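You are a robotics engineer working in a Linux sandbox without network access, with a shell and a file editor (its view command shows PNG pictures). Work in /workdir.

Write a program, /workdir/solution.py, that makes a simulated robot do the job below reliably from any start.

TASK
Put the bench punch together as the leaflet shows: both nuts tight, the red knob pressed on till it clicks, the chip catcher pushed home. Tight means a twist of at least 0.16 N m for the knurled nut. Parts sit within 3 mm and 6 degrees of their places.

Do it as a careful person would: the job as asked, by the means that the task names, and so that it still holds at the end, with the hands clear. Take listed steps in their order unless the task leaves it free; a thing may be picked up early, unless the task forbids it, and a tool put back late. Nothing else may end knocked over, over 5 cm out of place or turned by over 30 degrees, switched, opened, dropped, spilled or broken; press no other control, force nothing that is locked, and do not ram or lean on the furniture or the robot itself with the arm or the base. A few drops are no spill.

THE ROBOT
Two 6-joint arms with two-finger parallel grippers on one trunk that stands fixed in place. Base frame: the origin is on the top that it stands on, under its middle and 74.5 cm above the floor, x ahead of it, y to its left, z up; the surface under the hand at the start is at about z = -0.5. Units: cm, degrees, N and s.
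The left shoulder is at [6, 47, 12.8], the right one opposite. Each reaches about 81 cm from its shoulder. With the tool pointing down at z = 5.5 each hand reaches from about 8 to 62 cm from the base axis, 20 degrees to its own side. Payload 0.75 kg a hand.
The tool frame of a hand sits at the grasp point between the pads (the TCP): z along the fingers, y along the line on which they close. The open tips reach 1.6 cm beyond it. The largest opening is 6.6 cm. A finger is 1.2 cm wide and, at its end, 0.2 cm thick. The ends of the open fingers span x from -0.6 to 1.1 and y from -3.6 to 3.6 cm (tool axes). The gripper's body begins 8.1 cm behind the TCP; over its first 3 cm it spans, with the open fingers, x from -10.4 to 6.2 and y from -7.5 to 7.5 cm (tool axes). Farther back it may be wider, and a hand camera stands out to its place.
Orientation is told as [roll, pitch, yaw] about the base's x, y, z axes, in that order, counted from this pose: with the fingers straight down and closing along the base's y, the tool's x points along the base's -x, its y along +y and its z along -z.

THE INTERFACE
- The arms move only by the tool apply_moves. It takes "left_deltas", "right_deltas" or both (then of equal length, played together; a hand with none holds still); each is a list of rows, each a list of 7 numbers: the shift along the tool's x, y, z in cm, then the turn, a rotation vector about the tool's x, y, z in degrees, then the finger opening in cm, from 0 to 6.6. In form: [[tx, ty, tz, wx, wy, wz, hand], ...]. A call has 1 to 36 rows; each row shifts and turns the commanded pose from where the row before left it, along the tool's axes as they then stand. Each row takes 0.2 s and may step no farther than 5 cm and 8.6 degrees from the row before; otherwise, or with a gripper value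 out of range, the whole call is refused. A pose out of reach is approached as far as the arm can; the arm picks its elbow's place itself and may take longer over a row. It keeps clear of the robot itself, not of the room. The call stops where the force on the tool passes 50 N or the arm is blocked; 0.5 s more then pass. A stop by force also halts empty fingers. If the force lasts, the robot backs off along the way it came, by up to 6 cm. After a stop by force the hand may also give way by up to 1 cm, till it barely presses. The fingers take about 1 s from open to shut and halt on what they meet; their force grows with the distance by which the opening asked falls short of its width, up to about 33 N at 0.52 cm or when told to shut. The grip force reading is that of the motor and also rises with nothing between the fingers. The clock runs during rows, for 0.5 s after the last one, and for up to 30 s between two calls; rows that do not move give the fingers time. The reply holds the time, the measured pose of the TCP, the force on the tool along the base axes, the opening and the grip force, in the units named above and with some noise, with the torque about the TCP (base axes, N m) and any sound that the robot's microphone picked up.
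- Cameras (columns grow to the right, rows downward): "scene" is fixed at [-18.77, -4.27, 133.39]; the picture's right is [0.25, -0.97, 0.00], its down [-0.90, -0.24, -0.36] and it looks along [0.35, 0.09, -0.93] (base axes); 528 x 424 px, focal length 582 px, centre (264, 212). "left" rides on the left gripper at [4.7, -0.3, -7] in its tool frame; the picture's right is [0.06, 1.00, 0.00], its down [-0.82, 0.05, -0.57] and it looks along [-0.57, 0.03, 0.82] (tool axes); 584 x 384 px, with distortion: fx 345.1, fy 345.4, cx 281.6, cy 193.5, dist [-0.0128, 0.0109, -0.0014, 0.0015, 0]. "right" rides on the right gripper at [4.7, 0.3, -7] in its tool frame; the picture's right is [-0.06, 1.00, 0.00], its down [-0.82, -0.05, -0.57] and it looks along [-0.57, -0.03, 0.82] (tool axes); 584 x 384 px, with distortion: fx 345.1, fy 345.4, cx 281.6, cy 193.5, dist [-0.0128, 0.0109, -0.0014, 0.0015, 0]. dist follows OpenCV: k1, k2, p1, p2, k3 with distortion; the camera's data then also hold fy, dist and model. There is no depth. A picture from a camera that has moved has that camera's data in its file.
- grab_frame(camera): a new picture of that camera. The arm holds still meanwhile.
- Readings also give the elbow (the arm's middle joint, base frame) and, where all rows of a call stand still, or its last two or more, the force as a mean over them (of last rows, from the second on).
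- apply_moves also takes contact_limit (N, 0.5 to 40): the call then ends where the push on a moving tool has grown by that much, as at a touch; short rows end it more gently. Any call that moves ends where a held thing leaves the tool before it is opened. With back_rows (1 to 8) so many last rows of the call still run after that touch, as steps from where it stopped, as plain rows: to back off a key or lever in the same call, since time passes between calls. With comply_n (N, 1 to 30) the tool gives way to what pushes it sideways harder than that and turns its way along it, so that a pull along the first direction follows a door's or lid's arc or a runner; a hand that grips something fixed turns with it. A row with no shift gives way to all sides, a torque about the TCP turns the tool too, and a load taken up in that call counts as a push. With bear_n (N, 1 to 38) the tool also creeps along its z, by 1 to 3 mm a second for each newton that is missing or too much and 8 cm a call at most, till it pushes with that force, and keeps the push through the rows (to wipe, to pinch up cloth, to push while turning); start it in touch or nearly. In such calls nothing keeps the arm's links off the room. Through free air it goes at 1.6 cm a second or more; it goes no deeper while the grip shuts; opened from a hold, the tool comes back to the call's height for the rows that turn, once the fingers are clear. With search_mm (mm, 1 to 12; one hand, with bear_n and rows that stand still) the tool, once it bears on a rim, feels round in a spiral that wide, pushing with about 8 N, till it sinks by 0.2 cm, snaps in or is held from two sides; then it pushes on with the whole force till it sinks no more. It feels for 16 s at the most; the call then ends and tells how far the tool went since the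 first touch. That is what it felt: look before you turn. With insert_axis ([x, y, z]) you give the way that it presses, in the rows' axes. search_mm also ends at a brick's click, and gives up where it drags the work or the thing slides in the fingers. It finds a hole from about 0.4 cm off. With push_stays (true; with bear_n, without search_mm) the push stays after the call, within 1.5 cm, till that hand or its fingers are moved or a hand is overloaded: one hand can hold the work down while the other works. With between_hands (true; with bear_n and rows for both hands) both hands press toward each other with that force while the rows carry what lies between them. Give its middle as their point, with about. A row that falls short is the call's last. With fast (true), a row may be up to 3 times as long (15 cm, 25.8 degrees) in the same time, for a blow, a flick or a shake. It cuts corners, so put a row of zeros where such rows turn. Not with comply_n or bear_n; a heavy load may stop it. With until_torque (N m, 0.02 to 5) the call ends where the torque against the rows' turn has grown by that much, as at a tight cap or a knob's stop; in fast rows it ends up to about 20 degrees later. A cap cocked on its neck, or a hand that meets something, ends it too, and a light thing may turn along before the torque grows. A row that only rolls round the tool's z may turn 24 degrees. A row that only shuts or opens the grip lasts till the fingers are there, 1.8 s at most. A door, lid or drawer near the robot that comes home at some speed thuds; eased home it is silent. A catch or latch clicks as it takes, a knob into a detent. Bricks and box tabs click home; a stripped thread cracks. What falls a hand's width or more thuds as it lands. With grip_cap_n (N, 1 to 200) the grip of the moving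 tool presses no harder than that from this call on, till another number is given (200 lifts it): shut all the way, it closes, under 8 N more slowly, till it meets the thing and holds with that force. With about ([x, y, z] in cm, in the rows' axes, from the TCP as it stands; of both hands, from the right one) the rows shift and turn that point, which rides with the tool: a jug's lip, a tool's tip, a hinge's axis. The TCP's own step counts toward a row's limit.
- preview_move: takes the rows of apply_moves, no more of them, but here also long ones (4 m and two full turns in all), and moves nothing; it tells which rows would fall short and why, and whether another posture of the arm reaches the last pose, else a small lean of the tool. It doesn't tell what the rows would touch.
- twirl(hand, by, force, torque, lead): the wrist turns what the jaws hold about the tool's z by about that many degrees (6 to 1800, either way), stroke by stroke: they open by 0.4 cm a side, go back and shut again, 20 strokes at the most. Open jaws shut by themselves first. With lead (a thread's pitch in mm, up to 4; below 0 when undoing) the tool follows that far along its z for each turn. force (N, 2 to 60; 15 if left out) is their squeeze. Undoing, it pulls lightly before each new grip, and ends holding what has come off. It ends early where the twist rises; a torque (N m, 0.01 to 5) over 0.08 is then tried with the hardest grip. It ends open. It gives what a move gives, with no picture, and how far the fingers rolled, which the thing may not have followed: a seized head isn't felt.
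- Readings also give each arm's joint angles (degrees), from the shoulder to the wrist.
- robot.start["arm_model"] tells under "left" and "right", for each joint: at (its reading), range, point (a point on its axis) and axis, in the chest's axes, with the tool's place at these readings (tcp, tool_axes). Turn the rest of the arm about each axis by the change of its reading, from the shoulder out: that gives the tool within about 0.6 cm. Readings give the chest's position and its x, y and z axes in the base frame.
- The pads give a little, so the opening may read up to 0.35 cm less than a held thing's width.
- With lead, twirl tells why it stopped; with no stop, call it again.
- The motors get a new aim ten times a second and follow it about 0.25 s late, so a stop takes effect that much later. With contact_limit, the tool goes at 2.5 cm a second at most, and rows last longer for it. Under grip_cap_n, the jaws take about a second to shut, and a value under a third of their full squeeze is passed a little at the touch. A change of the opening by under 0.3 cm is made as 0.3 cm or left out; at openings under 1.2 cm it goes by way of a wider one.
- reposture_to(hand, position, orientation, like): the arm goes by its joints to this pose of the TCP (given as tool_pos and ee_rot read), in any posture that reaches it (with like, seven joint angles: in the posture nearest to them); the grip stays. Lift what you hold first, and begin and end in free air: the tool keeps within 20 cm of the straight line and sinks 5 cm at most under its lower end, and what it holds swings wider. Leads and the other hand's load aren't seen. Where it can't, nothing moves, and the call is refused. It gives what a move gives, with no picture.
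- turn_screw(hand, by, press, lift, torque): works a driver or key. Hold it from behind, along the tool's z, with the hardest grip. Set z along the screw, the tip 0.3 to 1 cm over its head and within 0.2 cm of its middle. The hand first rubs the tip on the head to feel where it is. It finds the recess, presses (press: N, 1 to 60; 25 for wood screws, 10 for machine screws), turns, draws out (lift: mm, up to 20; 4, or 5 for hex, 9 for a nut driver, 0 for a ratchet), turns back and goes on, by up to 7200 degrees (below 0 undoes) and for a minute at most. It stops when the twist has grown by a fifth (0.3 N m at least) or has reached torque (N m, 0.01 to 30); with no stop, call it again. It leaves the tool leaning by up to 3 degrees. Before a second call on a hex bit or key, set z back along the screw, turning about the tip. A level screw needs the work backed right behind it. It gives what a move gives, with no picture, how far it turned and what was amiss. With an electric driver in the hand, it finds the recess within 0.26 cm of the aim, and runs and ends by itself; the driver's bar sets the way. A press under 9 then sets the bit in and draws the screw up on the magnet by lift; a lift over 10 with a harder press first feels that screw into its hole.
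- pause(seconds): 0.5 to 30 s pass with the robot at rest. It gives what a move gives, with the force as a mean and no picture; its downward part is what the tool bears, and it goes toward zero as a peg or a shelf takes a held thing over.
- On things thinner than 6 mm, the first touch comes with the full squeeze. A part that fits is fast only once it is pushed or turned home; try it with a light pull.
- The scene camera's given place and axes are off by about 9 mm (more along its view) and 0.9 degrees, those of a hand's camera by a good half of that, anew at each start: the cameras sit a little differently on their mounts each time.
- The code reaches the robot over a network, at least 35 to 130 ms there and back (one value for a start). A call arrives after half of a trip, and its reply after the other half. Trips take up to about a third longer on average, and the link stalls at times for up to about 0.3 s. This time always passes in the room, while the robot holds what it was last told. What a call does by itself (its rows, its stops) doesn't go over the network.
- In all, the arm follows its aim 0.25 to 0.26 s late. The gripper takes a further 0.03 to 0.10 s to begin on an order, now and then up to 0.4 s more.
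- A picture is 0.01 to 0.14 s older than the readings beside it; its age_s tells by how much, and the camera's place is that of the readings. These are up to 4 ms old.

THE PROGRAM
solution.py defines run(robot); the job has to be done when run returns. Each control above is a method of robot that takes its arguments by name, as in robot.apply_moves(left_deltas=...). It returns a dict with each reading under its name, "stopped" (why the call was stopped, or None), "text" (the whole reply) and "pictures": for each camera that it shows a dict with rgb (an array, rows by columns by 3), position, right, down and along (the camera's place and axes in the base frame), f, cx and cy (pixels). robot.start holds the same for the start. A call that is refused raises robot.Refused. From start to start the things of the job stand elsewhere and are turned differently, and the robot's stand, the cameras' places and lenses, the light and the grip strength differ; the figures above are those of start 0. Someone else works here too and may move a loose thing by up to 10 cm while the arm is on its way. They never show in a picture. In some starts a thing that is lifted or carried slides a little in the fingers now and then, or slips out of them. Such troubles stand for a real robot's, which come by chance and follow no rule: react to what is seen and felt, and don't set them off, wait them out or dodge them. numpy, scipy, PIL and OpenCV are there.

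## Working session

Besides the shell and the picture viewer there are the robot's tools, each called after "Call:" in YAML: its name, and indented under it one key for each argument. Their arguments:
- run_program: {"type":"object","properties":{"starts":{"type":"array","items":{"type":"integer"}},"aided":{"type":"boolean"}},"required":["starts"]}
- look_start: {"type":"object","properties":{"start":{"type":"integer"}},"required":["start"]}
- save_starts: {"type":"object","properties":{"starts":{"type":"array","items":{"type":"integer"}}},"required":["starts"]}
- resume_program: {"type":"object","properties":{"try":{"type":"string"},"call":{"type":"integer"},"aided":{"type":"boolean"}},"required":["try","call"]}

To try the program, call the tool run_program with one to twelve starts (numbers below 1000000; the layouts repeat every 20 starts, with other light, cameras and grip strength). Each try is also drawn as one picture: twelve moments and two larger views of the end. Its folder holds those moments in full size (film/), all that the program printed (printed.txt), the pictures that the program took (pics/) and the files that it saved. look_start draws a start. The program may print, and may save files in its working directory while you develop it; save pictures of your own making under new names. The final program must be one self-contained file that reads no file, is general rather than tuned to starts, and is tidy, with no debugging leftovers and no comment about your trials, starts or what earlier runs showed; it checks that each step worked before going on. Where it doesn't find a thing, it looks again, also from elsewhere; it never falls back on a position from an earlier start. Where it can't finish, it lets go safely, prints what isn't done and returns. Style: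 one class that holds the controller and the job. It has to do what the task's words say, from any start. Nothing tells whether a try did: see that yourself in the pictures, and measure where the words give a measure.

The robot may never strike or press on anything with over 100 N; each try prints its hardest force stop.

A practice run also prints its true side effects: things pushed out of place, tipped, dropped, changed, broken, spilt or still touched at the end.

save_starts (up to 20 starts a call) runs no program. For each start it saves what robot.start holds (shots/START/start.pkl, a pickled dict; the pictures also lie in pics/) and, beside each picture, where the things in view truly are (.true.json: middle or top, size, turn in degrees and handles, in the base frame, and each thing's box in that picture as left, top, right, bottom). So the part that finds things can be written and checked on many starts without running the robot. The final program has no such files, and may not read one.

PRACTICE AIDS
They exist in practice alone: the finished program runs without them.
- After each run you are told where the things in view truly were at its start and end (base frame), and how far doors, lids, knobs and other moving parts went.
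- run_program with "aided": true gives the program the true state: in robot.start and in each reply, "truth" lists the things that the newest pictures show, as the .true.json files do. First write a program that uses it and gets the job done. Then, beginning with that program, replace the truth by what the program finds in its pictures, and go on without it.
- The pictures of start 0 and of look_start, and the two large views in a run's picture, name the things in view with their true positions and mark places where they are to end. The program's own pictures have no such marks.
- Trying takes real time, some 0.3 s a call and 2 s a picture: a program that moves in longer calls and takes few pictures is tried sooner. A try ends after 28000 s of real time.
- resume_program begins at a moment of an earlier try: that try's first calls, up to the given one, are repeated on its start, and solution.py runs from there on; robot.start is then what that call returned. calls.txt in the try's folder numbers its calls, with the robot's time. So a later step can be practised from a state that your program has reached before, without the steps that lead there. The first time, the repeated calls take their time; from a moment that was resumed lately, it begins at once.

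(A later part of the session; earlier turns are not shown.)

```bash
cd /workdir && cat src/g_see.py
```

```text
    # ------------------------------------------------------------------------ looking

    def look(self, hand):
        picture = self.robot.grab_frame(camera=hand.name)["pictures"][hand.name]
        view = make_view(picture)
        view.hand, view.read = hand, inverse(hand.chain, camera_pose(picture) @ hand.told_mount)
        view.load = self.load_of(hand)
        if view.read is None:
            view.read = hand.read
        mask_fingers(view, hand.finger_mount, hand.width)
        return view

    def camera(self, view):
        """The pose of the bench in a view's camera frame."""
        if view.hand is None:
            return view.fixed
        return view.hand.mount @ inv(forward(view.hand.chain, view.read + view.hand.offsets))

    def stance(self, hand, point, lean, roll, spin):
        """An orientation of the tool at a point: leaning away from the shoulder and sideways, spun about itself."""
        return turn(EZ, heading(point - hand.chain.shoulder)) @ turn(EX, roll) @ turn(EY, 180 - lean) @ turn(EZ, spin)

    def effort(self, hand, joints):
        return np.abs(joints - self.joints(hand)).max() / 100

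    def look_at(self, hand, point, distance, cost, ignore=()):
        """Take a picture of a point from the free place with the least cost(line of sight, tool pose), if any."""
        options, lens = [], inv(hand.mount)
        for angles in itertools.product((-10, 5, 20, 35, 50), (-20, 0, 20), range(-160, 161, 20)):
            pose = self.stance(hand, point, *angles)
            pose = shift(point - apply(pose @ lens, EZ * distance)) @ pose
            joints = self.solve(hand, pose)
            if joints is not None:
                options.append((cost((pose @ lens)[:3, 2], pose) + self.effort(hand, joints), joints, pose @ lens))
        for _, joints, eye in sorted(options, key=lambda option: option[0]):
            sight_line = point + np.outer(np.arange(2.5, distance, 0.5), -eye[:3, 2])
            if (self.room_at(sight_line, ignore).min() > 0.3
                    and self.clearances(hand, [joints], hand.width, self.load_of(hand)).min() > TRAVEL_GAP
                    and self.route(hand, joints) is not None and not self.fouls_stand(hand, joints, OPEN)):
                self.travel(hand, joints)
                return [self.look(hand)]
        return []

    def fit(self, thing, views, pose, spread, reaches=(8, 5, 3, 2, 2), pivot=None):
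        """Fit a thing to the views; spread counts along the axes of the pivot, or else along the thing's own."""
        pivot, sightings = pose if pivot is None else pivot, []
        for view in views:
            camera = self.camera(view)
            view.blockers = [(other, inv(camera @ other.pose)) for other in self.things if other.pose is not None]
            if view.load:
                view.blockers.append((view.load[0], inv(view.hand.mount @ view.load[1])))
            sightings.append((view, thing, camera, inv(pivot) @ pose))
            if thing is self.base:
                sightings += [(view, rider, camera, inv(pivot) @ pose @ STEPS[rider.step].seat)
                              for rider in self.all_of(*self.RID) if rider.step is not None]
        found = fit_pose(pivot, sightings, spread, reaches)
        found.kind, found.pose = thing.kind, found.pose @ inv(pivot) @ pose
        found.merit = found.count * (1 - 0.4 / max(found.share, 0.01)) * thing.shape.spacing * (1 + 0.4 * (thing.kind == "spring"))
        return found

    def match(self, shape, views, poses, offsets, blur, detail=70):
        """Try each pose at all offsets; returns (score, pose at its best offset) with the best first."""
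        cameras, ranking = [self.camera(view) for view in views], []
        for pose in poses:
            sums, counts = np.zeros((2, len(offsets)))
            for view, camera in zip(views, cameras):
                placed, steps = camera @ pose, offsets @ camera[:3, :3].T
                middles = apply(placed, shape.middle) + steps
                ahead = np.all(np.abs(middles[:, :2]) < middles[:, 2:] * [0.85, 0.6] + norm(shape.high - shape.middle), axis=1)
                if not ahead.any():
                    continue
                points, tangents = outline(shape, apply(inv(placed), -steps[ahead].mean(0)))
                if len(points):
                    chosen = np.linspace(0, len(points) - 1, detail).astype(int)
                    fits, seen = match_shifts(view, apply(placed, points[chosen]), tangents[chosen] @ placed[:3, :3].T,
                                              steps[ahead], blur)
                    sums[ahead] += fits
                    counts[ahead] += seen
            scores = sums / (counts + 0.5 * detail * np.sqrt(len(views)) + 1)
            ranking.append((scores.max(), shift(offsets[scores.argmax()]) @ pose))
        return sorted(ranking, key=lambda entry: -entry[0])

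    # ------------------------------------------------------------------------ calibration

    def calibrate_mount(self, hand):
        """Find where the camera really sits from the fingers in its picture."""
        fingers, view = finger_edges(hand.width), make_view(self.robot.start["pictures"][hand.name])
        told, offsets = hand.told_mount, lattice(span(1.6, 0.08), span(1.6, 0.08), span(2.4, 0.2))
        fits, _ = match_shifts(view, apply(told, fingers.shape.points[::3]),
                               fingers.shape.tangents[::3] @ told[:3, :3].T, offsets, 2.5)
        hand.mount = hand.finger_mount = fit_pose(shift(offsets[fits.argmax()]) @ told,
                                                  [(view, fingers, np.eye(4), np.eye(4))], [0.4] * 3 + [0.3] * 3).pose

    def sight(self, thing, view, guesses, reaches=(10, 6, 4, 3, 2, 2)):
        """Note where one picture shows a fixture, as a clue to the errors of the joints' readings."""
        self.sightings = [old for old in self.sightings if old.read is not view.read or old.thing is not thing]
        found = max((self.fit(thing, [view], guess, [1.5] * 3 + [4] * 3, reaches) for guess in guesses),
                    key=lambda fit: fit.count * fit.share)
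        if found.share > 0.45 and found.count > 70:
            noise = found.covariance + np.diag([0.05] * 3 + [0.15] * 3) ** 2
            self.sightings.append(Record(thing=thing, hand=view.hand, read=view.read, seen=self.camera(view) @ found.pose,
                                         whiten=inv(np.linalg.cholesky(noise))))
            if thing.pose is None:
                thing.pose = self.on_table(found.pose)

    def adjust(self):
        """Solve for the joint offsets, camera mounts, table height and fixture poses that explain all sightings."""
        fixtures = self.all_of(*FIXTURES)
        spread = np.r_[np.tile([2.0] * 6 + [0.05] * 3 + [0.3] * 3, 2), 1.0, [100.0] * 3 * len(fixtures)]
        for tolerance in (100, 30, 10, 4, 4, 4):
            strayed = np.hstack([np.r_[hand.offsets, to_twist(inv(hand.finger_mount) @ hand.mount)] for hand in self.hands]
                                + [self.table + 0.5, np.zeros(3 * len(fixtures))])
            slopes, gaps = [np.diag(1 / spread)], [-strayed / spread]
            for sighting in self.sightings:
                hand, pose = sighting.hand, sighting.thing.pose
                *frames, tool = link_frames(hand.chain, sighting.read + hand.offsets)
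                slope, arm, place = np.zeros((6, len(spread))), 12 * (hand is self.hands[1]), 25 + 3 * FIXTURES.index(sighting.thing.kind)
                for joint, (link, axis) in enumerate(zip(frames, JOINT_AXES)):
                    slope[:, arm + joint] = -adjoint(inv(pose) @ link)[:, 3 + axis]
                slope[:, arm + 6:arm + 12] = adjoint(inv(pose) @ tool)
                slope[[2, 0, 1, 5], [24, place, place + 1, place + 2]] = 1
                gap = sighting.whiten @ to_twist(inv(hand.mount @ inv(tool) @ pose) @ sighting.seen)
                sighting.error = norm(gap)
                weight = (1 + (sighting.error / tolerance) ** 2) ** -0.5
                slopes.append(weight * sighting.whiten @ slope)
                gaps.append(weight * gap)
            step = np.linalg.lstsq(np.vstack(slopes), np.hstack(gaps), rcond=None)[0]
            for hand, change in zip(self.hands, step[:24].reshape(2, 12)):
                hand.offsets, hand.mount = hand.offsets + change[:6], hand.mount @ from_twist(change[6:])
            self.table += step[24]
            for thing, (x, y, yaw) in zip(fixtures, step[25:].reshape(-1, 3)):
                if thing.pose is not None:
                    thing.pose = thing.pose @ from_twist([x, y, step[24], 0, 0, yaw])

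    def calibrate_arm(self, hand):
        """Look at the base from many sides and learn from it how far the joints are from their readings."""
        base, middle, views = self.base, np.array([28, 0, self.table]), []
        for distance, *angles in ((38, 25, 0, 150), (29, 20, 20, 100), (30, 5, 0, 40), (34, 5, -20, -20),
                                  (26, 25, 20, -80), (24, 40, -15, -150)):
            point = middle if base.pose is None else apply(base.pose, EZ * DECK_Z)
            wish = self.stance(hand, point, *np.multiply(angles, (1, -SIDES[hand.name], -SIDES[hand.name])))
            for view in self.look_at(hand, point, distance, lambda _, pose: 9 * norm((pose - wish)[:3, :3]), [base]):
                if base.pose is None:
                    poses, reach = [shift(middle) @ turn(EZ, yaw) for yaw in range(0, 360, 5)], 16
                else:
                    poses, reach = [base.pose @ turn(EZ, yaw) for yaw in span(12, 4)], 6
                ranking = self.match(base.shape, [view], poses, lattice(span(reach, 0.5), span(reach, 0.5)), 3, 200)
                self.sight(base, view, [pose for _, pose in ranking[:reach // 2]])
                self.adjust()
                views.append(view)
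        if base.pose is None:
            raise RuntimeError("the base was not found")
        for view in views:
            self.sight(base, view, [base.pose], (5, 3, 2, 2))
        self.adjust()
        log("calibrated", hand.name, hand.offsets, self.table, np.array([s.error for s in self.sightings]))  #dbg
        return views

    # ------------------------------------------------------------------------ finding things

    def floor_at(self, points):
        """The height of what lies under each point: the table, a board, the base or a flat part."""
        heights = np.full(len(points), self.table)
        for thing in self.all_of(*FIXTURES, *FLAT):
            if thing.pose is not None:
                local = apply(inv(thing.pose), np.c_[points[:, :2], heights])[:, :2]
                for box in thing.shape.boxes:
                    inside = np.all((local > box[:2, 0]) & (local < box[:2, 1]), axis=1)
                    top = local @ thing.pose[2, :2] + thing.pose[2, 2] * box[2, 1] + thing.pose[2, 3]
                    heights = np.where(inside, np.maximum(heights, top), heights)
        return heights

    def views_of(self, point, views, most):
        """The views that show a point best: near, and with its surroundings in the picture."""
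        ranking = []
        for view in views:
            local = apply(self.camera(view), point + lattice(span(1.5, 1.5), span(1.5, 1.5)))
            view.blockers = [(thing, inv(self.camera(view) @ thing.pose))
                             for thing in self.all_of("base", "leaflet") if thing.pose is not None]
            ranking.append((in_sight(view, local).mean() ** 2 / norm(local[4]), view))
        return [view for worth, view in sorted(ranking, key=lambda entry: -entry[0])[:most] if worth > 0.008]

    def warmth(self, points, views):
        """How much redder than blue the views show each point: near 1 for yellow and red, 0 for grey."""
        sums, counts = np.zeros((2, len(points)))
        for view in views:
            local, view.blockers = apply(self.camera(view), points), []
            red, _, blue = np.float32(sample(view.rgb, project(view, local))).T
            seen = in_sight(view, local)
            sums, counts = sums + seen * (red - blue) / (red + 10), counts + seen
        return sums / np.maximum(counts, 1)

    def find_leaflet(self, views):
        """Find the leaflet that stands behind the work, so that the arms keep clear of it."""
        leaflet = self.all_of("leaflet")[0]
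        poses = [turn(EZ, yaw - 90) @ turn(EX, 61) for yaw in span(30, 2)]
        offsets = lattice(np.arange(32, 66, 0.6), span(36, 0.6), [self.table + 0.4])
        best = max((self.fit(leaflet, views, pose, [0.5] * 3 + [1] * 3)
                    for _, pose in self.match(leaflet.shape, views, poses, offsets, 4, 150)[:5]), key=lambda fit: fit.merit)
        log("leaflet", best.share, best.merit, best.pose[:3, 3])  #dbg
        if best.merit > max(10, leaflet.merit):
            leaflet.pose, leaflet.merit = best.pose, best.merit

    def strange_edges(self, view, opaque):
        """For each pixel: direction and curl of the edges that no known thing explains, and whether the bench shows."""
        camera, view.blockers = self.camera(view), []
        known = [thing for thing in self.things if thing.pose is not None]
        rows, columns = np.indices(view.free.shape)[:, 2::4, 2::4]
        rays = np.c_[columns.ravel(), rows.ravel(), np.ones(rows.size)] @ inv(view.lens).T * 90
        clear = np.uint8(apply(inv(camera), unit(rays) * 46)[:, 2] < self.table)
        for thing in [Record(kind="stand", shape=STAND, pose=np.eye(4))] + known:
            if thing.kind in ("stand", "leaflet", *opaque):
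                back = inv(camera @ thing.pose)
                clear[hidden_by(thing.shape, apply(back, rays), back[:3, 3], 1.5 if thing.kind == "leaflet" else 0.35)] = 0
        free = view.free * cv2.resize(clear.reshape(rows.shape), view.free.shape[::-1])
        edges = np.float32(edge_field(view, 0)) * free[..., None]
        for thing in known:
            for pixel in visible_edges(view, thing, camera @ thing.pose)[1]:
                cv2.circle(edges, np.round(pixel).astype(int).tolist(), 5, (0, 0), -1)
        strength = norm(edges, axis=2, keepdims=True)
        spread = cv2.GaussianBlur(np.dstack([edges, strength]) * strength ** 2 / 1e4, (0, 0), 9)
        curl = spread[..., 2] - norm(spread[..., :2], axis=2)
        return np.dstack([cv2.GaussianBlur(edges, (0, 0), 5) * 12, (curl - np.median(curl)) * free, free])

    def overviews(self, views, heights, opaque=SOLID):
        """The strange edges of all views merged as if seen from far above, once for each height over the table."""
        downward = frame(np.c_[-EY, -EX, -EZ], [30, 0, 1000 + self.table])
        lens, totals = np.array([[4000, 0, 240], [0, 4000, 128], [0, 0, 1.0]]), np.zeros((len(heights), 256, 480, 4))
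        for view in views:
            edges, link = self.strange_edges(view, opaque), self.camera(view) @ downward
            edges[..., :2] = edges[..., :2] @ turn(EZ, 2 * heading([link[0, 0] + link[1, 1], link[1, 0] - link[0, 1]]))[:2, :2]
            for total, height in zip(totals, heights):
                warp = view.lens @ (link[:3, :3] @ inv(lens) * (1000 - height) + np.outer(link[:3, 3], EZ))
                total += cv2.warpPerspective(edges, warp, (480, 256), flags=cv2.WARP_INVERSE_MAP)
        rows, columns = np.indices((256, 480)).reshape(2, -1)
        points = apply(downward, np.c_[columns, rows, np.ones(len(rows))] @ inv(lens).T * 1000)
        return [Record(hand=None, fixed=inv(downward), lens=lens, points=points,
                       fields={1: np.int16(np.dstack([2 * mean[..., :2] * (mean[..., 3:] > 0), np.ones((256, 480))]))},
                       density=cv2.GaussianBlur(mean[..., 2], (0, 0), 1.5).ravel())
                for mean in totals / (totals[..., 3:] + 0.7)]

    def settle_flat(self, thing, views, pose):
        """The best fit of a board or a flat part near a pose; a part may lean on something."""
        free, views = thing.kind in FLAT, self.views_of(pose[:3, 3], views, 6)
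        offsets = lattice(span(2.4, 0.3), span(1.2, 0.3), span(1.2 * free, 0.3)) @ pose[:3, :3].T
        poses = [pose @ about(thing.shape.middle, turn(EX, roll) @ turn(EY, pitch))
                 for roll in span(30 * free, 10) for pitch in span(4 * free, 4)]
        guesses = [pose] + [guess for _, guess in self.match(thing.shape, views, poses, offsets, 3, 100)[:3]]
        spread = [1] * 3 + [0.2 + 6 * free] * 2 + [4]
        best = max((self.fit(thing, views, guess, spread) for guess in guesses), key=lambda fit: fit.merit)
        if thing.kind == "catcher":
            guesses = [best.pose @ shift(nudge) @ about(1.135 * EY, turn(EZ, yaw))
                       for yaw in (0, 180) for nudge in (0 * EZ, *0.2 * np.eye(3), *-0.2 * np.eye(3))]
            best = max((self.fit(thing, views, guess, spread, (4, 3, 2, 2)) for guess in guesses), key=lambda fit: fit.merit)
        return best

    def find_flat(self, thing, views):
        """Search the views for a board or a flat part, anywhere and turned any way."""
        thing.pose, top, ranking, fits = None, np.median(thing.shape.boxes[:1 + 3 * (thing.kind == "catcher"), 2, 1]), [], []
        lifts = np.array([0.0] if thing.kind in BOARDS else [0, 0.8, 1.7])
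        turns = [turn(EZ, yaw) for yaw in range(0, 180 if thing.kind in ("bar", "guide") else 360, 3)]
        offsets = lattice(np.arange(8, 58, 0.7), span(56, 0.7), [self.table])
        if thing.kind in FLAT:
            offsets = offsets[(self.warmth(offsets + 2 * EZ, views) > 0.4) == (thing.kind == "bar")]
        for lift, overview in zip(lifts, self.overviews(views, lifts + top)):
            ranking += self.match(thing.shape, [overview], turns, offsets + lift * EZ, 1, 80)
        while ranking and len(fits) < 6:
            _, pose = max(ranking, key=lambda entry: entry[0])
            ranking = [entry for entry in ranking if norm((entry[1] - pose)[:2] * [10, 0, 0, 1]) > 1.5]
            fits.append(self.settle_flat(thing, views, pose))
            fits[-1].merit *= fits[-1].pose[2, 3] > self.table - 0.4
        best = max(fits, key=lambda fit: fit.merit)
        log("flat", thing.kind, best.share, np.array([f.merit for f in fits]), best.pose[:3, 3])  #dbg
        if best.merit > 10:
            thing.pose = best.pose

    def identify(self, views, spot):
        """The best fit of any round part still to be fitted, lying in any way, to what the views show at a spot."""
        views, fits = self.views_of(spot, views, 4), []
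        if not views:
            return None
        floors = np.unique(np.round(self.floor_at(spot + lattice(span(1.6, 0.8), span(1.6, 0.8))), 1))[:3]
        blur = 2 if norm(apply(self.camera(views[0]), spot)) > 20 else 3
        for kind in sorted({STEPS[number].kind for number in self.open_steps()} & set(ROUND)):
            part, steps = make_thing(kind), span(1.6, 0.2) * (1.5 if kind == "knob" else 1)
            offsets = lattice(spot[0] + steps, spot[1] + steps, floors)
            poses = [resting(part.shape, turn(EZ, 360 * i / count) @ turn(EY, tilt))
                     for tilt, count in RESTS[kind] for i in range(count)]
            for _, pose in self.match(part.shape, views, poses, offsets, blur, 48)[:4]:
                fits.append(self.fit(part, views, pose, [0.5] * 3 + [10, 10, 0.01], (6, 4, 3, 2, 2)))
        return max(fits, key=lambda fit: fit.merit - 3 * (self.missing(fit.kind) <= 0), default=None)

    def gather(self, views, opaque=SOLID):
        """Add to the known things the round parts that the views show where edges curl for no known reason."""
        tried = [np.zeros(3)]
        for _ in range(4):
            overviews = self.overviews(views, (0.8, 1.8, 3.0) if opaque is SOLID else (1.8, 4.0, 6.5), opaque)
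            points, density = overviews[0].points, np.max([overview.density for overview in overviews], axis=0)
            density *= (points[:, 0] > 1) & (cdist(points, tried).min(1) > 1.3)
            for _ in range(7):
                if density.max() < 1.2 or sum(part.merit > SURE for part in self.all_of(*ROUND)) >= ROUND_PARTS:
                    return
                tried.append(points[density.argmax()])
                found = self.identify(views, np.r_[tried[-1][:2], self.floor_at(tried[-1][None]) + 1])
                log("spot", density.max(), tried[-1][:2], found and (found.kind, round(found.merit), round(float(found.share), 2)))  #dbg
                density *= norm(points - tried[-1], axis=1) > 3.2
                if found and found.merit > SURE / 2:
                    self.note(make_thing(found.kind, found.pose, found.merit))

    def note(self, part):
        """Keep a newly seen round part in mind; of two that would fill the same room, the surer one stays."""
        core = 0.8 * part.shape.points + 0.2 * part.shape.middle
        rivals = [other for other in self.all_of(*ROUND) if other.pose is not None and other is not part
                  and distance_to(other.shape, apply(inv(other.pose) @ part.pose, core)).min() < 0]
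        if all(rival.merit < part.merit for rival in rivals):
            self.forget(part, *rivals)
            self.things.append(part)

    def forget(self, *parts):
        self.things = [thing for thing in self.things if not any(thing is part for part in parts)]

    def survey(self, hand, places, facing=0):
        """Pictures from above of the places (x, y), if need be with the camera facing a given way along x."""
        self.park(self.other(hand))
        hand.opening = OPEN
        return [view for x, y in places for view in self.look_at(
            hand, np.array([x, y, self.table]), 29, lambda sight, _: 6 * abs(sight[2] + 0.9) - 4 * facing * sight[0],
            self.all_of(*BOARDS, *SOLID))]

    def learn_bench(self):
        """Calibrate both arms and find out where everything lies."""
        views = []
        for hand in self.hands:
            self.calibrate_mount(hand)
        for hand in self.hands:
            self.park(self.other(hand))
            self.find_leaflet(self.calibrate_arm(hand))
            views += self.survey(hand, SURVEY * [1, SIDES[hand.name]])
        for view in views:
            self.sight(self.base, view, [self.base.pose])
        self.adjust()
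        for kind in ("parts board", "bar", "catcher", "bar board", "guide"):
            self.find_flat(self.all_of(kind)[0], views)
        for reaches in ((10, 6, 4, 3, 2, 2), (4, 3, 2)):
            for board in self.lying(*BOARDS):
                board.pose = self.on_table(board.pose)
                for view in views:
                    self.sight(board, view, [board.pose], reaches)
            self.adjust()
        for part in self.lying(*FLAT):
            part.pose = self.fit(part, self.views_of(part.pose[:3, 3], views, 5), part.pose, [0.5] * 3 + [3] * 3).pose
        log("bench", self.hands[0].offsets, self.hands[1].offsets, self.table, self.base.pose[:2, 3], heading(self.base.pose[:, 0]))  #dbg
        self.sightings = []
        self.gather(views)

    def lying(self, *kinds):
        """The things of these kinds that lie loose at a known place."""
        return [thing for thing in self.all_of(*kinds) if thing.pose is not None and thing.step is None]

    def on_table(self, pose):
        return shift(pose[:2, 3], self.table) @ turn(EZ, heading(pose[:3, 0]))

    def nearer_hand(self, point):
        return min(self.hands, key=lambda hand: norm(hand.chain.shoulder - point) + 0.5 * norm(self.tool(hand)[:3, 3] - point))

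    def close_view(self, hand, part, views):
        """One more picture of a part from near by, from a side that the views do not show yet."""
        sights = [inv(self.camera(view))[:3, 2] for view in views]
        self.park(self.other(hand))
        hand.opening = OPEN
        return self.look_at(hand, middle_of(part), 24 if part.kind in FLAT else 15, lambda sight, _: (
            3 * abs(sight[2] + 0.75) + 5 * sum(max(0, sight @ other - 0.7) for other in sights)), [part])

    def inspect(self, part):
        """Look at a loose part until it is plain what it is and how it lies; False if it is not there."""
        spot, pose, kind, views, found = middle_of(part), part.pose, part.kind, [], None
        for count in range(1, 5):
            views += self.close_view(self.nearer_hand(spot), part, views)
            if count > 1:
                part.pose = None
                found = self.settle_flat(part, views, pose) if kind in FLAT else self.identify(views, spot)
                part.pose = pose
                if found and (found.merit > 11 or found.merit < count):
                    break
        log("inspect", kind, len(views), *((found.kind, found.share, found.merit, "tilt", angle_between(found.pose[:3, 2], EZ), found.pose[:3, 3], (found.pose - pose)[:3, 3]) if found else ()))  #dbg
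        if not found or found.merit < 5:
            self.lose(part, spot)
            return False
        part.kind, part.shape, part.pose = found.kind, SHAPES[found.kind], found.pose
        part.merit = SURE * (found.merit > 11) + 1.6 * found.merit
        if kind in ROUND:
            self.note(part)
        return part.kind == kind

    def lose(self, part, spot):
        self.last_seen[part.kind], part.pose, part.step = spot, None, None
        if part.kind in ROUND:
            self.forget(part)

    def missing(self, kind):
        """How many of the parts of a kind that are still to be fitted lie at no known place."""
        return sum(STEPS[number].kind == kind for number in self.open_steps()) - len(self.lying(kind))

    def comb(self, kind, views):
        """Search the views for a missing part, and take a closer look at doubtful things."""
        if kind in FLAT:
            return self.find_flat(self.all_of(kind)[0], views)
        for opaque in (SOLID, ROUND):
            if self.missing(kind) > 0:
                self.gather(views, opaque)
                self.clear_doubts(kind)

    def clear_doubts(self, kind):
        for part in self.lying(*ROUND):
            if kind in ROUND and part.merit <= SURE and self.missing(kind) > 0:
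                self.inspect(part)

    def search(self, kind):
        """Look for a missing part: around where it was last seen, among the doubtful things, then everywhere."""
        spot = self.last_seen.pop(kind, None)
        if spot is not None and self.missing(kind) > 0:
            self.comb(kind, self.survey(self.nearer_hand(spot), spot[:2] + [(0, 0), (-7, -7), (-7, 7), (7, 7), (7, -7)]))
        if not self.lying(kind):
            self.clear_doubts(kind)
        for facing in (1, -1):
            if not self.lying(kind):
                self.comb(kind, [view for hand in self.hands
                                 for view in self.survey(hand, WIDE_SURVEY * [1, SIDES[hand.name]], facing)])
        if not self.lying(kind):
            raise RuntimeError("no %s was found" % kind)

    def track_base(self, views, reach=1.5):
        """Follow the base, which slides easily; returns its pose as these views show it."""
        base, steps = self.base, span(reach, 0.08 + reach / 40)
        poses = [base.pose @ turn(EZ, yaw) for yaw in span(4 * reach, 1.5 + reach / 6)]
        guesses = [pose for _, pose in self.match(base.shape, views, poses, lattice(steps, steps), 3, 400)[:2]]
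        stayed, *moved = [self.fit(base, views, guess, [0.15, 0.15, 0.06, 0.3, 0.3, 0.5]) for guess in [base.pose] + guesses]
        found = max(moved + [stayed], key=lambda fit: max(1.15 * fit.merit + 3, 11) if fit is stayed else fit.merit)
        log("  base", found.share, found.count, found is stayed, to_twist(inv(base.pose) @ found.pose))  #dbg
        if found.merit < -6:
            raise RuntimeError("the base is not where it was")
        if found.merit < 2:
            return base.pose
        base.pose = self.on_table(found.pose)
        for thing in self.things:
            if thing.step is not None:
                thing.pose = base.pose @ STEPS[thing.step].seat
        return found.pose
```

```bash
cd /workdir && cat src/h_hand.py
```

```text
    # ------------------------------------------------------------------------ planning grips

    def grips_for(self, part):
        """The ways in which either hand can hold a part, with what it costs to move it and to fit it so.

        A nut is best held along its axis. The catcher is best held leaning back, which leaves room for the other hand,
        and with the camera facing the slot.
        """
        for hand, (point, width, spins, slant) in itertools.product(self.hands, HOLDS[part.kind]):
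            spheres = gripper_spheres(width + LEEWAY, inv(hand.mount)[:3, 3])
            usual = point == HOLDS[part.kind][0][0]
            handling = REGRIP / 2 + 0.6 * (not usual) + 2 * (spins is ENDWISE) + norm(hand.chain.shoulder - part.pose[:3, 3]) / 200
            for spin, pitch in itertools.product(spins, sorted({*span(slant, 10), *span(7.5 * (part.kind == "nut" and usual), 2.5)})):
                twirls = part.kind == "nut" and usual and abs(pitch) <= 10
                fitting = twirls * (pitch / 2) ** 2 if usual and (twirls or part.kind != "nut") else np.inf
                pose = shift(PADS * [not twirls, 1, 1]) @ turn(EY, 180 + pitch) @ spin @ inv(shift(point))
                if (distance_to(part.shape, apply(inv(pose), spheres[:, :3])) - spheres[:, 3]).min() > 0.2:
                    crowding = (part.kind == "catcher") * ((0.5 - pose[2, 1]) ** 2 * 25 + 1.5 * (pose[0, 1] > 0))
                    yield Record(hand=hand, pose=pose, width=width, handling=handling, fitting=fitting + crowding)

    def posture_cost(self, hand, tool):
        joints = self.solve(hand, tool) if tool[2, 2] < -0.58 else None
        if joints is None:
            return np.inf
        return (0.1 + (angle_between(tool[:3, 2], -EZ) / 40) ** 2 + 3 * tool[2, 1] ** 2 + 0.3 * (joints[5] / 170) ** 2
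                + sum(np.abs(joints - old).max() < 12 for old in hand.tried))

    def hold_cost(self, part, grip, tool, away):
        """How cramped it is to hold a part with the tool at a pose and to shift it by away; infinite if impossible."""
        hand = grip.hand
        path = [self.solve(hand, pose) for pose in (tool, tool @ shift(0, 0, -1.5), tool @ shift(0, 0, -3),
                                                    shift(away / 2) @ tool, shift(away) @ tool)]
        if any(joints is None for joints in path):
            return np.inf
        room = self.clearances(hand, path[:1], grip.width, ignore=[part])[0]
        if room.min() > 0:
            room = np.minimum(room, self.clearances(hand, path, grip.width + LEEWAY, ignore=[part]).min(0))
        wanted = 0.4 + 0.07 * (1.5 - gripper_spheres(grip.width, inv(hand.mount)[:3, 3])[:, 2])
        margin = min((room[:len(wanted)] / wanted).min(), room[len(wanted):].min() / 2, 1)
        stretch = max(0, 55 - min(joints[2] for joints in path)) / 20
        if margin < 0 or self.fouls_stand(hand, path[0], grip.width + LEEWAY):
            return np.inf
        return 4 * (1 - margin) ** 2 + stretch ** 2 + 20 * max(0, stretch - 1)

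    def handiest(self, part, options, away):
        """Of some ways (grip, tool pose) to hold a part, the one with the easiest posture and the most room."""
        best = (np.inf, None)
        for cost, grip, tool in sorted(((grip.fitting + self.posture_cost(grip.hand, tool), grip, tool)
                                        for grip, tool in options), key=lambda option: option[0]):
            if cost < best[0]:
                best = min(best, (cost + self.hold_cost(part, grip, tool, away), (grip, tool)), key=lambda option: option[0])
        if best[1] is None:
            raise RuntimeError("there is no room for the hand at the %s" % part.kind)
        return best[1]

    def best_turned(self, hand, poses, away):
        """Of some poses for the held part, turned in any way that leaves it looking the same, the handiest."""
        grip = Record(hand=hand, width=hand.girth, fitting=0)
        tools = [tool for pose in poses for tool in pose @ SYMMETRIES[hand.held.kind] @ inv(hand.grip)]
        return self.handiest(hand.held, [(grip, tool) for tool in tools], away)[1] @ hand.grip

    def free_places(self, part):
        """Poses on bare spots of the table where a part can be set down, to be taken anew or by the other hand."""
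        grid = lattice(np.arange(9, 44, 2), span(34, 2), [self.table])
        attitudes = [turn(EZ, yaw) @ turn(EY, 90 * (part.kind in ROUND)) for yaw in range(0, 360, 30)]
        for attitude in attitudes + [np.eye(4)] * (part.kind != "pin"):
            rest = resting(part.shape, attitude)
            points = apply(rest, part.shape.points)
            points = points[np.unique(np.round(points[:, :2] / 1.2), axis=0, return_index=True)[1]]
            room = self.room_at((grid[:, None] + points).reshape(-1, 3), [part]).reshape(len(grid), -1).min(1)
            for y in (-22, -6, 6, 22):
                worth = np.minimum(room, 5) - 0.3 * norm(grid[:, :2] - [15, y], axis=1) - 100 * (room < 1.6)
                yield shift(grid[worth.argmax()]) @ rest

    def way_out(self, step):
        """From the deepest place to which a part has to be led back to where it is first offered up."""
        return self.base.pose[:3, :3] @ (step.entry * [1, 1.1, 1] - step.short) + 1.8 * EZ

    def plan(self, part, step):
        """The first move of the easiest series that takes a part to its step's place or, with no step, to a bare spot.

        Poses of the part and grips are the nodes of a graph. Its links are first priced by posture alone, and are
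        checked for room only when they lie on the best way.
        """
        self.park(*self.hands)
        grips, links = list(self.grips_for(part)), {}
        poses = [part.pose, *self.free_places(part)] + ([self.base.pose @ shift(step.short) @ step.seat] if step else [])
        for (i, pose), (j, grip) in itertools.product(enumerate(poses), enumerate(grips, len(poses))):
            final = bool(step) and pose is poses[-1]
            extra, away = (grip.fitting, self.way_out(step)) if final else (grip.handling, LIFT)
            options = [Record(cost=extra + self.posture_cost(grip.hand, tool), tool=tool, grip=grip, away=away, final=final,
                              checked=False) for tool in pose @ SYMMETRIES[part.kind] @ inv(grip.pose) if tool[2, 2] < -0.58]
            if options:
                links[i, j] = sorted(options, key=lambda option: option.cost)
        costs = np.full((len(poses) + len(grips),) * 2, np.inf)
        for link, options in links.items():
            costs[link] = options[0].cost
        while True:
            totals, before = dijkstra(costs, directed=False, indices=0, return_predecessors=True)
            nodes = [len(poses) - 1 if step else 1 + totals[1:len(poses)].argmin()]
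            if np.isinf(totals[nodes[0]]):
                return None
            while nodes[0]:
                nodes.insert(0, before[nodes[0]])
            way = [(min(pair), max(pair)) for pair in zip(nodes, nodes[1:])]
            link = next((link for link in way[-1:] + way if not links[link][0].checked), None)
            if link is None:
                take, put = links[way[0]][0], links[way[1]][0]
                log("plan", part.kind, totals[nodes[-1]] - REGRIP / 2, *["%s%d:%.1f" % (links[l][0].grip.hand.name[0], angle_between(links[l][0].tool[:3, 2], -EZ), links[l][0].cost) for l in way], put.tool[:2, 3])  #dbg
                return Record(cost=totals[nodes[-1]], grip=take.grip, tool=take.tool, goal=put.tool @ put.grip.pose, final=put.final)
            option = links[link][0]
            option.cost, option.checked = option.cost + self.hold_cost(part, option.grip, option.tool, option.away), True
            links[link].sort(key=lambda option: option.cost)
            costs[link] = links[link][0].cost

    # ------------------------------------------------------------------------ handling

    def grasp(self, part, grip, tool):
        hand = grip.hand
        hand.tried.append(self.reach(hand, tool))
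        hand.girth, hand.opening = grip.width, grip.width + LEEWAY
        self.park(self.other(hand))
        self.travel(hand, self.reach(hand, tool @ shift(0, 0, -3)))
        found = self.fit(part, [self.look(hand)], part.pose, [0.2, 0.2, 0.02, 0.2, 0.2, 0.1 if part.kind in ROUND else 1],
                         (10, 6, 4, 2, 2), tool @ shift(PADS))
        log("  before grip", found.share, found.count, to_twist(inv(tool) @ found.pose @ inv(part.pose) @ tool))  #dbg
        if found.share < 0.3:
            raise RuntimeError("the %s is no longer where it was seen" % part.kind)
        tool = found.pose @ inv(part.pose) @ tool
        part.pose = tool @ grip.pose
        self.sneak(hand, tool, -1.5 * tool[:3, 2])
        self.clasp(hand, part)
        return hand

    def clasp(self, hand, part):
        self.set_opening(hand, 0)
        log("  gripped", part.kind, hand.width, hand.girth)  #dbg
        hand.held, hand.grip, part.pose = part, inv(self.tool(hand)) @ part.pose, None
        if not self.has_hold(hand):
            self.let_go(hand)
            raise RuntimeError("the fingers missed the %s" % part.kind)

    def pick(self, part, move):
        hand = self.grasp(part, move.grip, move.tool)
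        self.glide(hand, shift(LIFT) @ self.tool(hand), 0.4)
        self.check_grip(hand, self.look(hand))

    def has_hold(self, hand):
        return -0.5 < hand.width - hand.girth < 0.2

    def check_grip(self, hand, view):
        """See how the part sits between the fingers."""
        part, tool = hand.held, inv(self.camera(view)) @ hand.mount
        if not self.has_hold(hand):
            raise RuntimeError("the %s has slipped" % part.kind)
        poses = [tool @ about(PADS, turn(EY, pitch)) @ hand.grip for pitch in span(24, 4)]
        offsets = lattice(span(0.8, 0.08), span(0.16, 0.08), span(0.9, 0.1)) @ tool[:3, :3].T
        guesses = [tool @ hand.grip] + [pose for _, pose in self.match(part.shape, [view], poses, offsets, 3, 150)[:2]]
        stayed, *slid = [self.fit(part, [view], guess, [0.2, 0.1, 0.1, 1.5, 5, 1], (10, 6, 4, 2, 2), tool @ shift(PADS))
                         for guess in guesses]
        trust = 0.2 if part.kind in ("spring", "catcher") else 0.07
        found = max(slid + [stayed], key=lambda fit: fit.share * (fit.count > 0.7 * stayed.count) + trust * (fit is stayed))
        log("  in hand", part.kind, found.share, found.count, found is stayed, to_twist(inv(tool @ shift(PADS)) @ found.pose @ inv(hand.grip) @ shift(PADS)))  #dbg
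        if found.share > 0.3:
            hand.grip = inv(tool) @ found.pose

    def release(self, hand, leeway):
        part, hand.held, hand.bound_for = hand.held, None, []
        part.pose = self.tool(hand) @ hand.grip
        self.set_opening(hand, hand.girth + leeway)

    def let_go(self, hand):
        self.release(hand, LEEWAY)
        self.glide(hand, self.tool(hand) @ shift(0, 0, -3), 0.5)

    def carry(self, hand, pose):
        self.travel(hand, self.reach(hand, pose @ inv(hand.grip)))

    def put_down(self, hand, pose):
        self.carry(hand, shift(0, 0, 2.5) @ pose)
        self.check_grip(hand, self.look(hand))
        self.glide(hand, shift(0, 0, 0.6) @ pose @ inv(hand.grip), 0.4)
        self.glide(hand, shift(0, 0, -0.15) @ pose @ inv(hand.grip), 0.1, touching=True)
        self.let_go(hand)

    def set_aside(self, part):
        move = self.inspect(part) and self.plan(part, None)
        if move:
            self.pick(part, move)
            self.put_down(move.grip.hand, move.goal)
            self.inspect(part)
        return bool(move)

    def fetch(self, step):
        """Get a part into a hand that can fit it, setting it down and taking it anew if need be."""
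        part = None
        for _ in range(10):
            if part is None:
                self.search(step.kind)
                part = min(self.lying(step.kind), key=lambda loose: (
                    norm(middle_of(loose) - self.base.pose[:3, 3]) / 10 - loose.pose[2, 2] + 5 * (loose.merit <= SURE)))
            if not self.inspect(part):
                part = None
                continue
            move = self.plan(part, step)
            if move is None:
                neighbours = [other for other in self.lying(*ROUND, *FLAT) if other is not part]
                neighbours.sort(key=lambda other: distance_to(other.shape, apply(inv(other.pose), [middle_of(part)]))[0])
                if not any(self.set_aside(other) for other in neighbours[:2]):
                    break
                continue
            self.pick(part, move)
            if move.final:
                return move.grip.hand
            self.put_down(move.grip.hand, move.goal)
        raise RuntimeError("no way was found to hold the %s" % step.kind)
```

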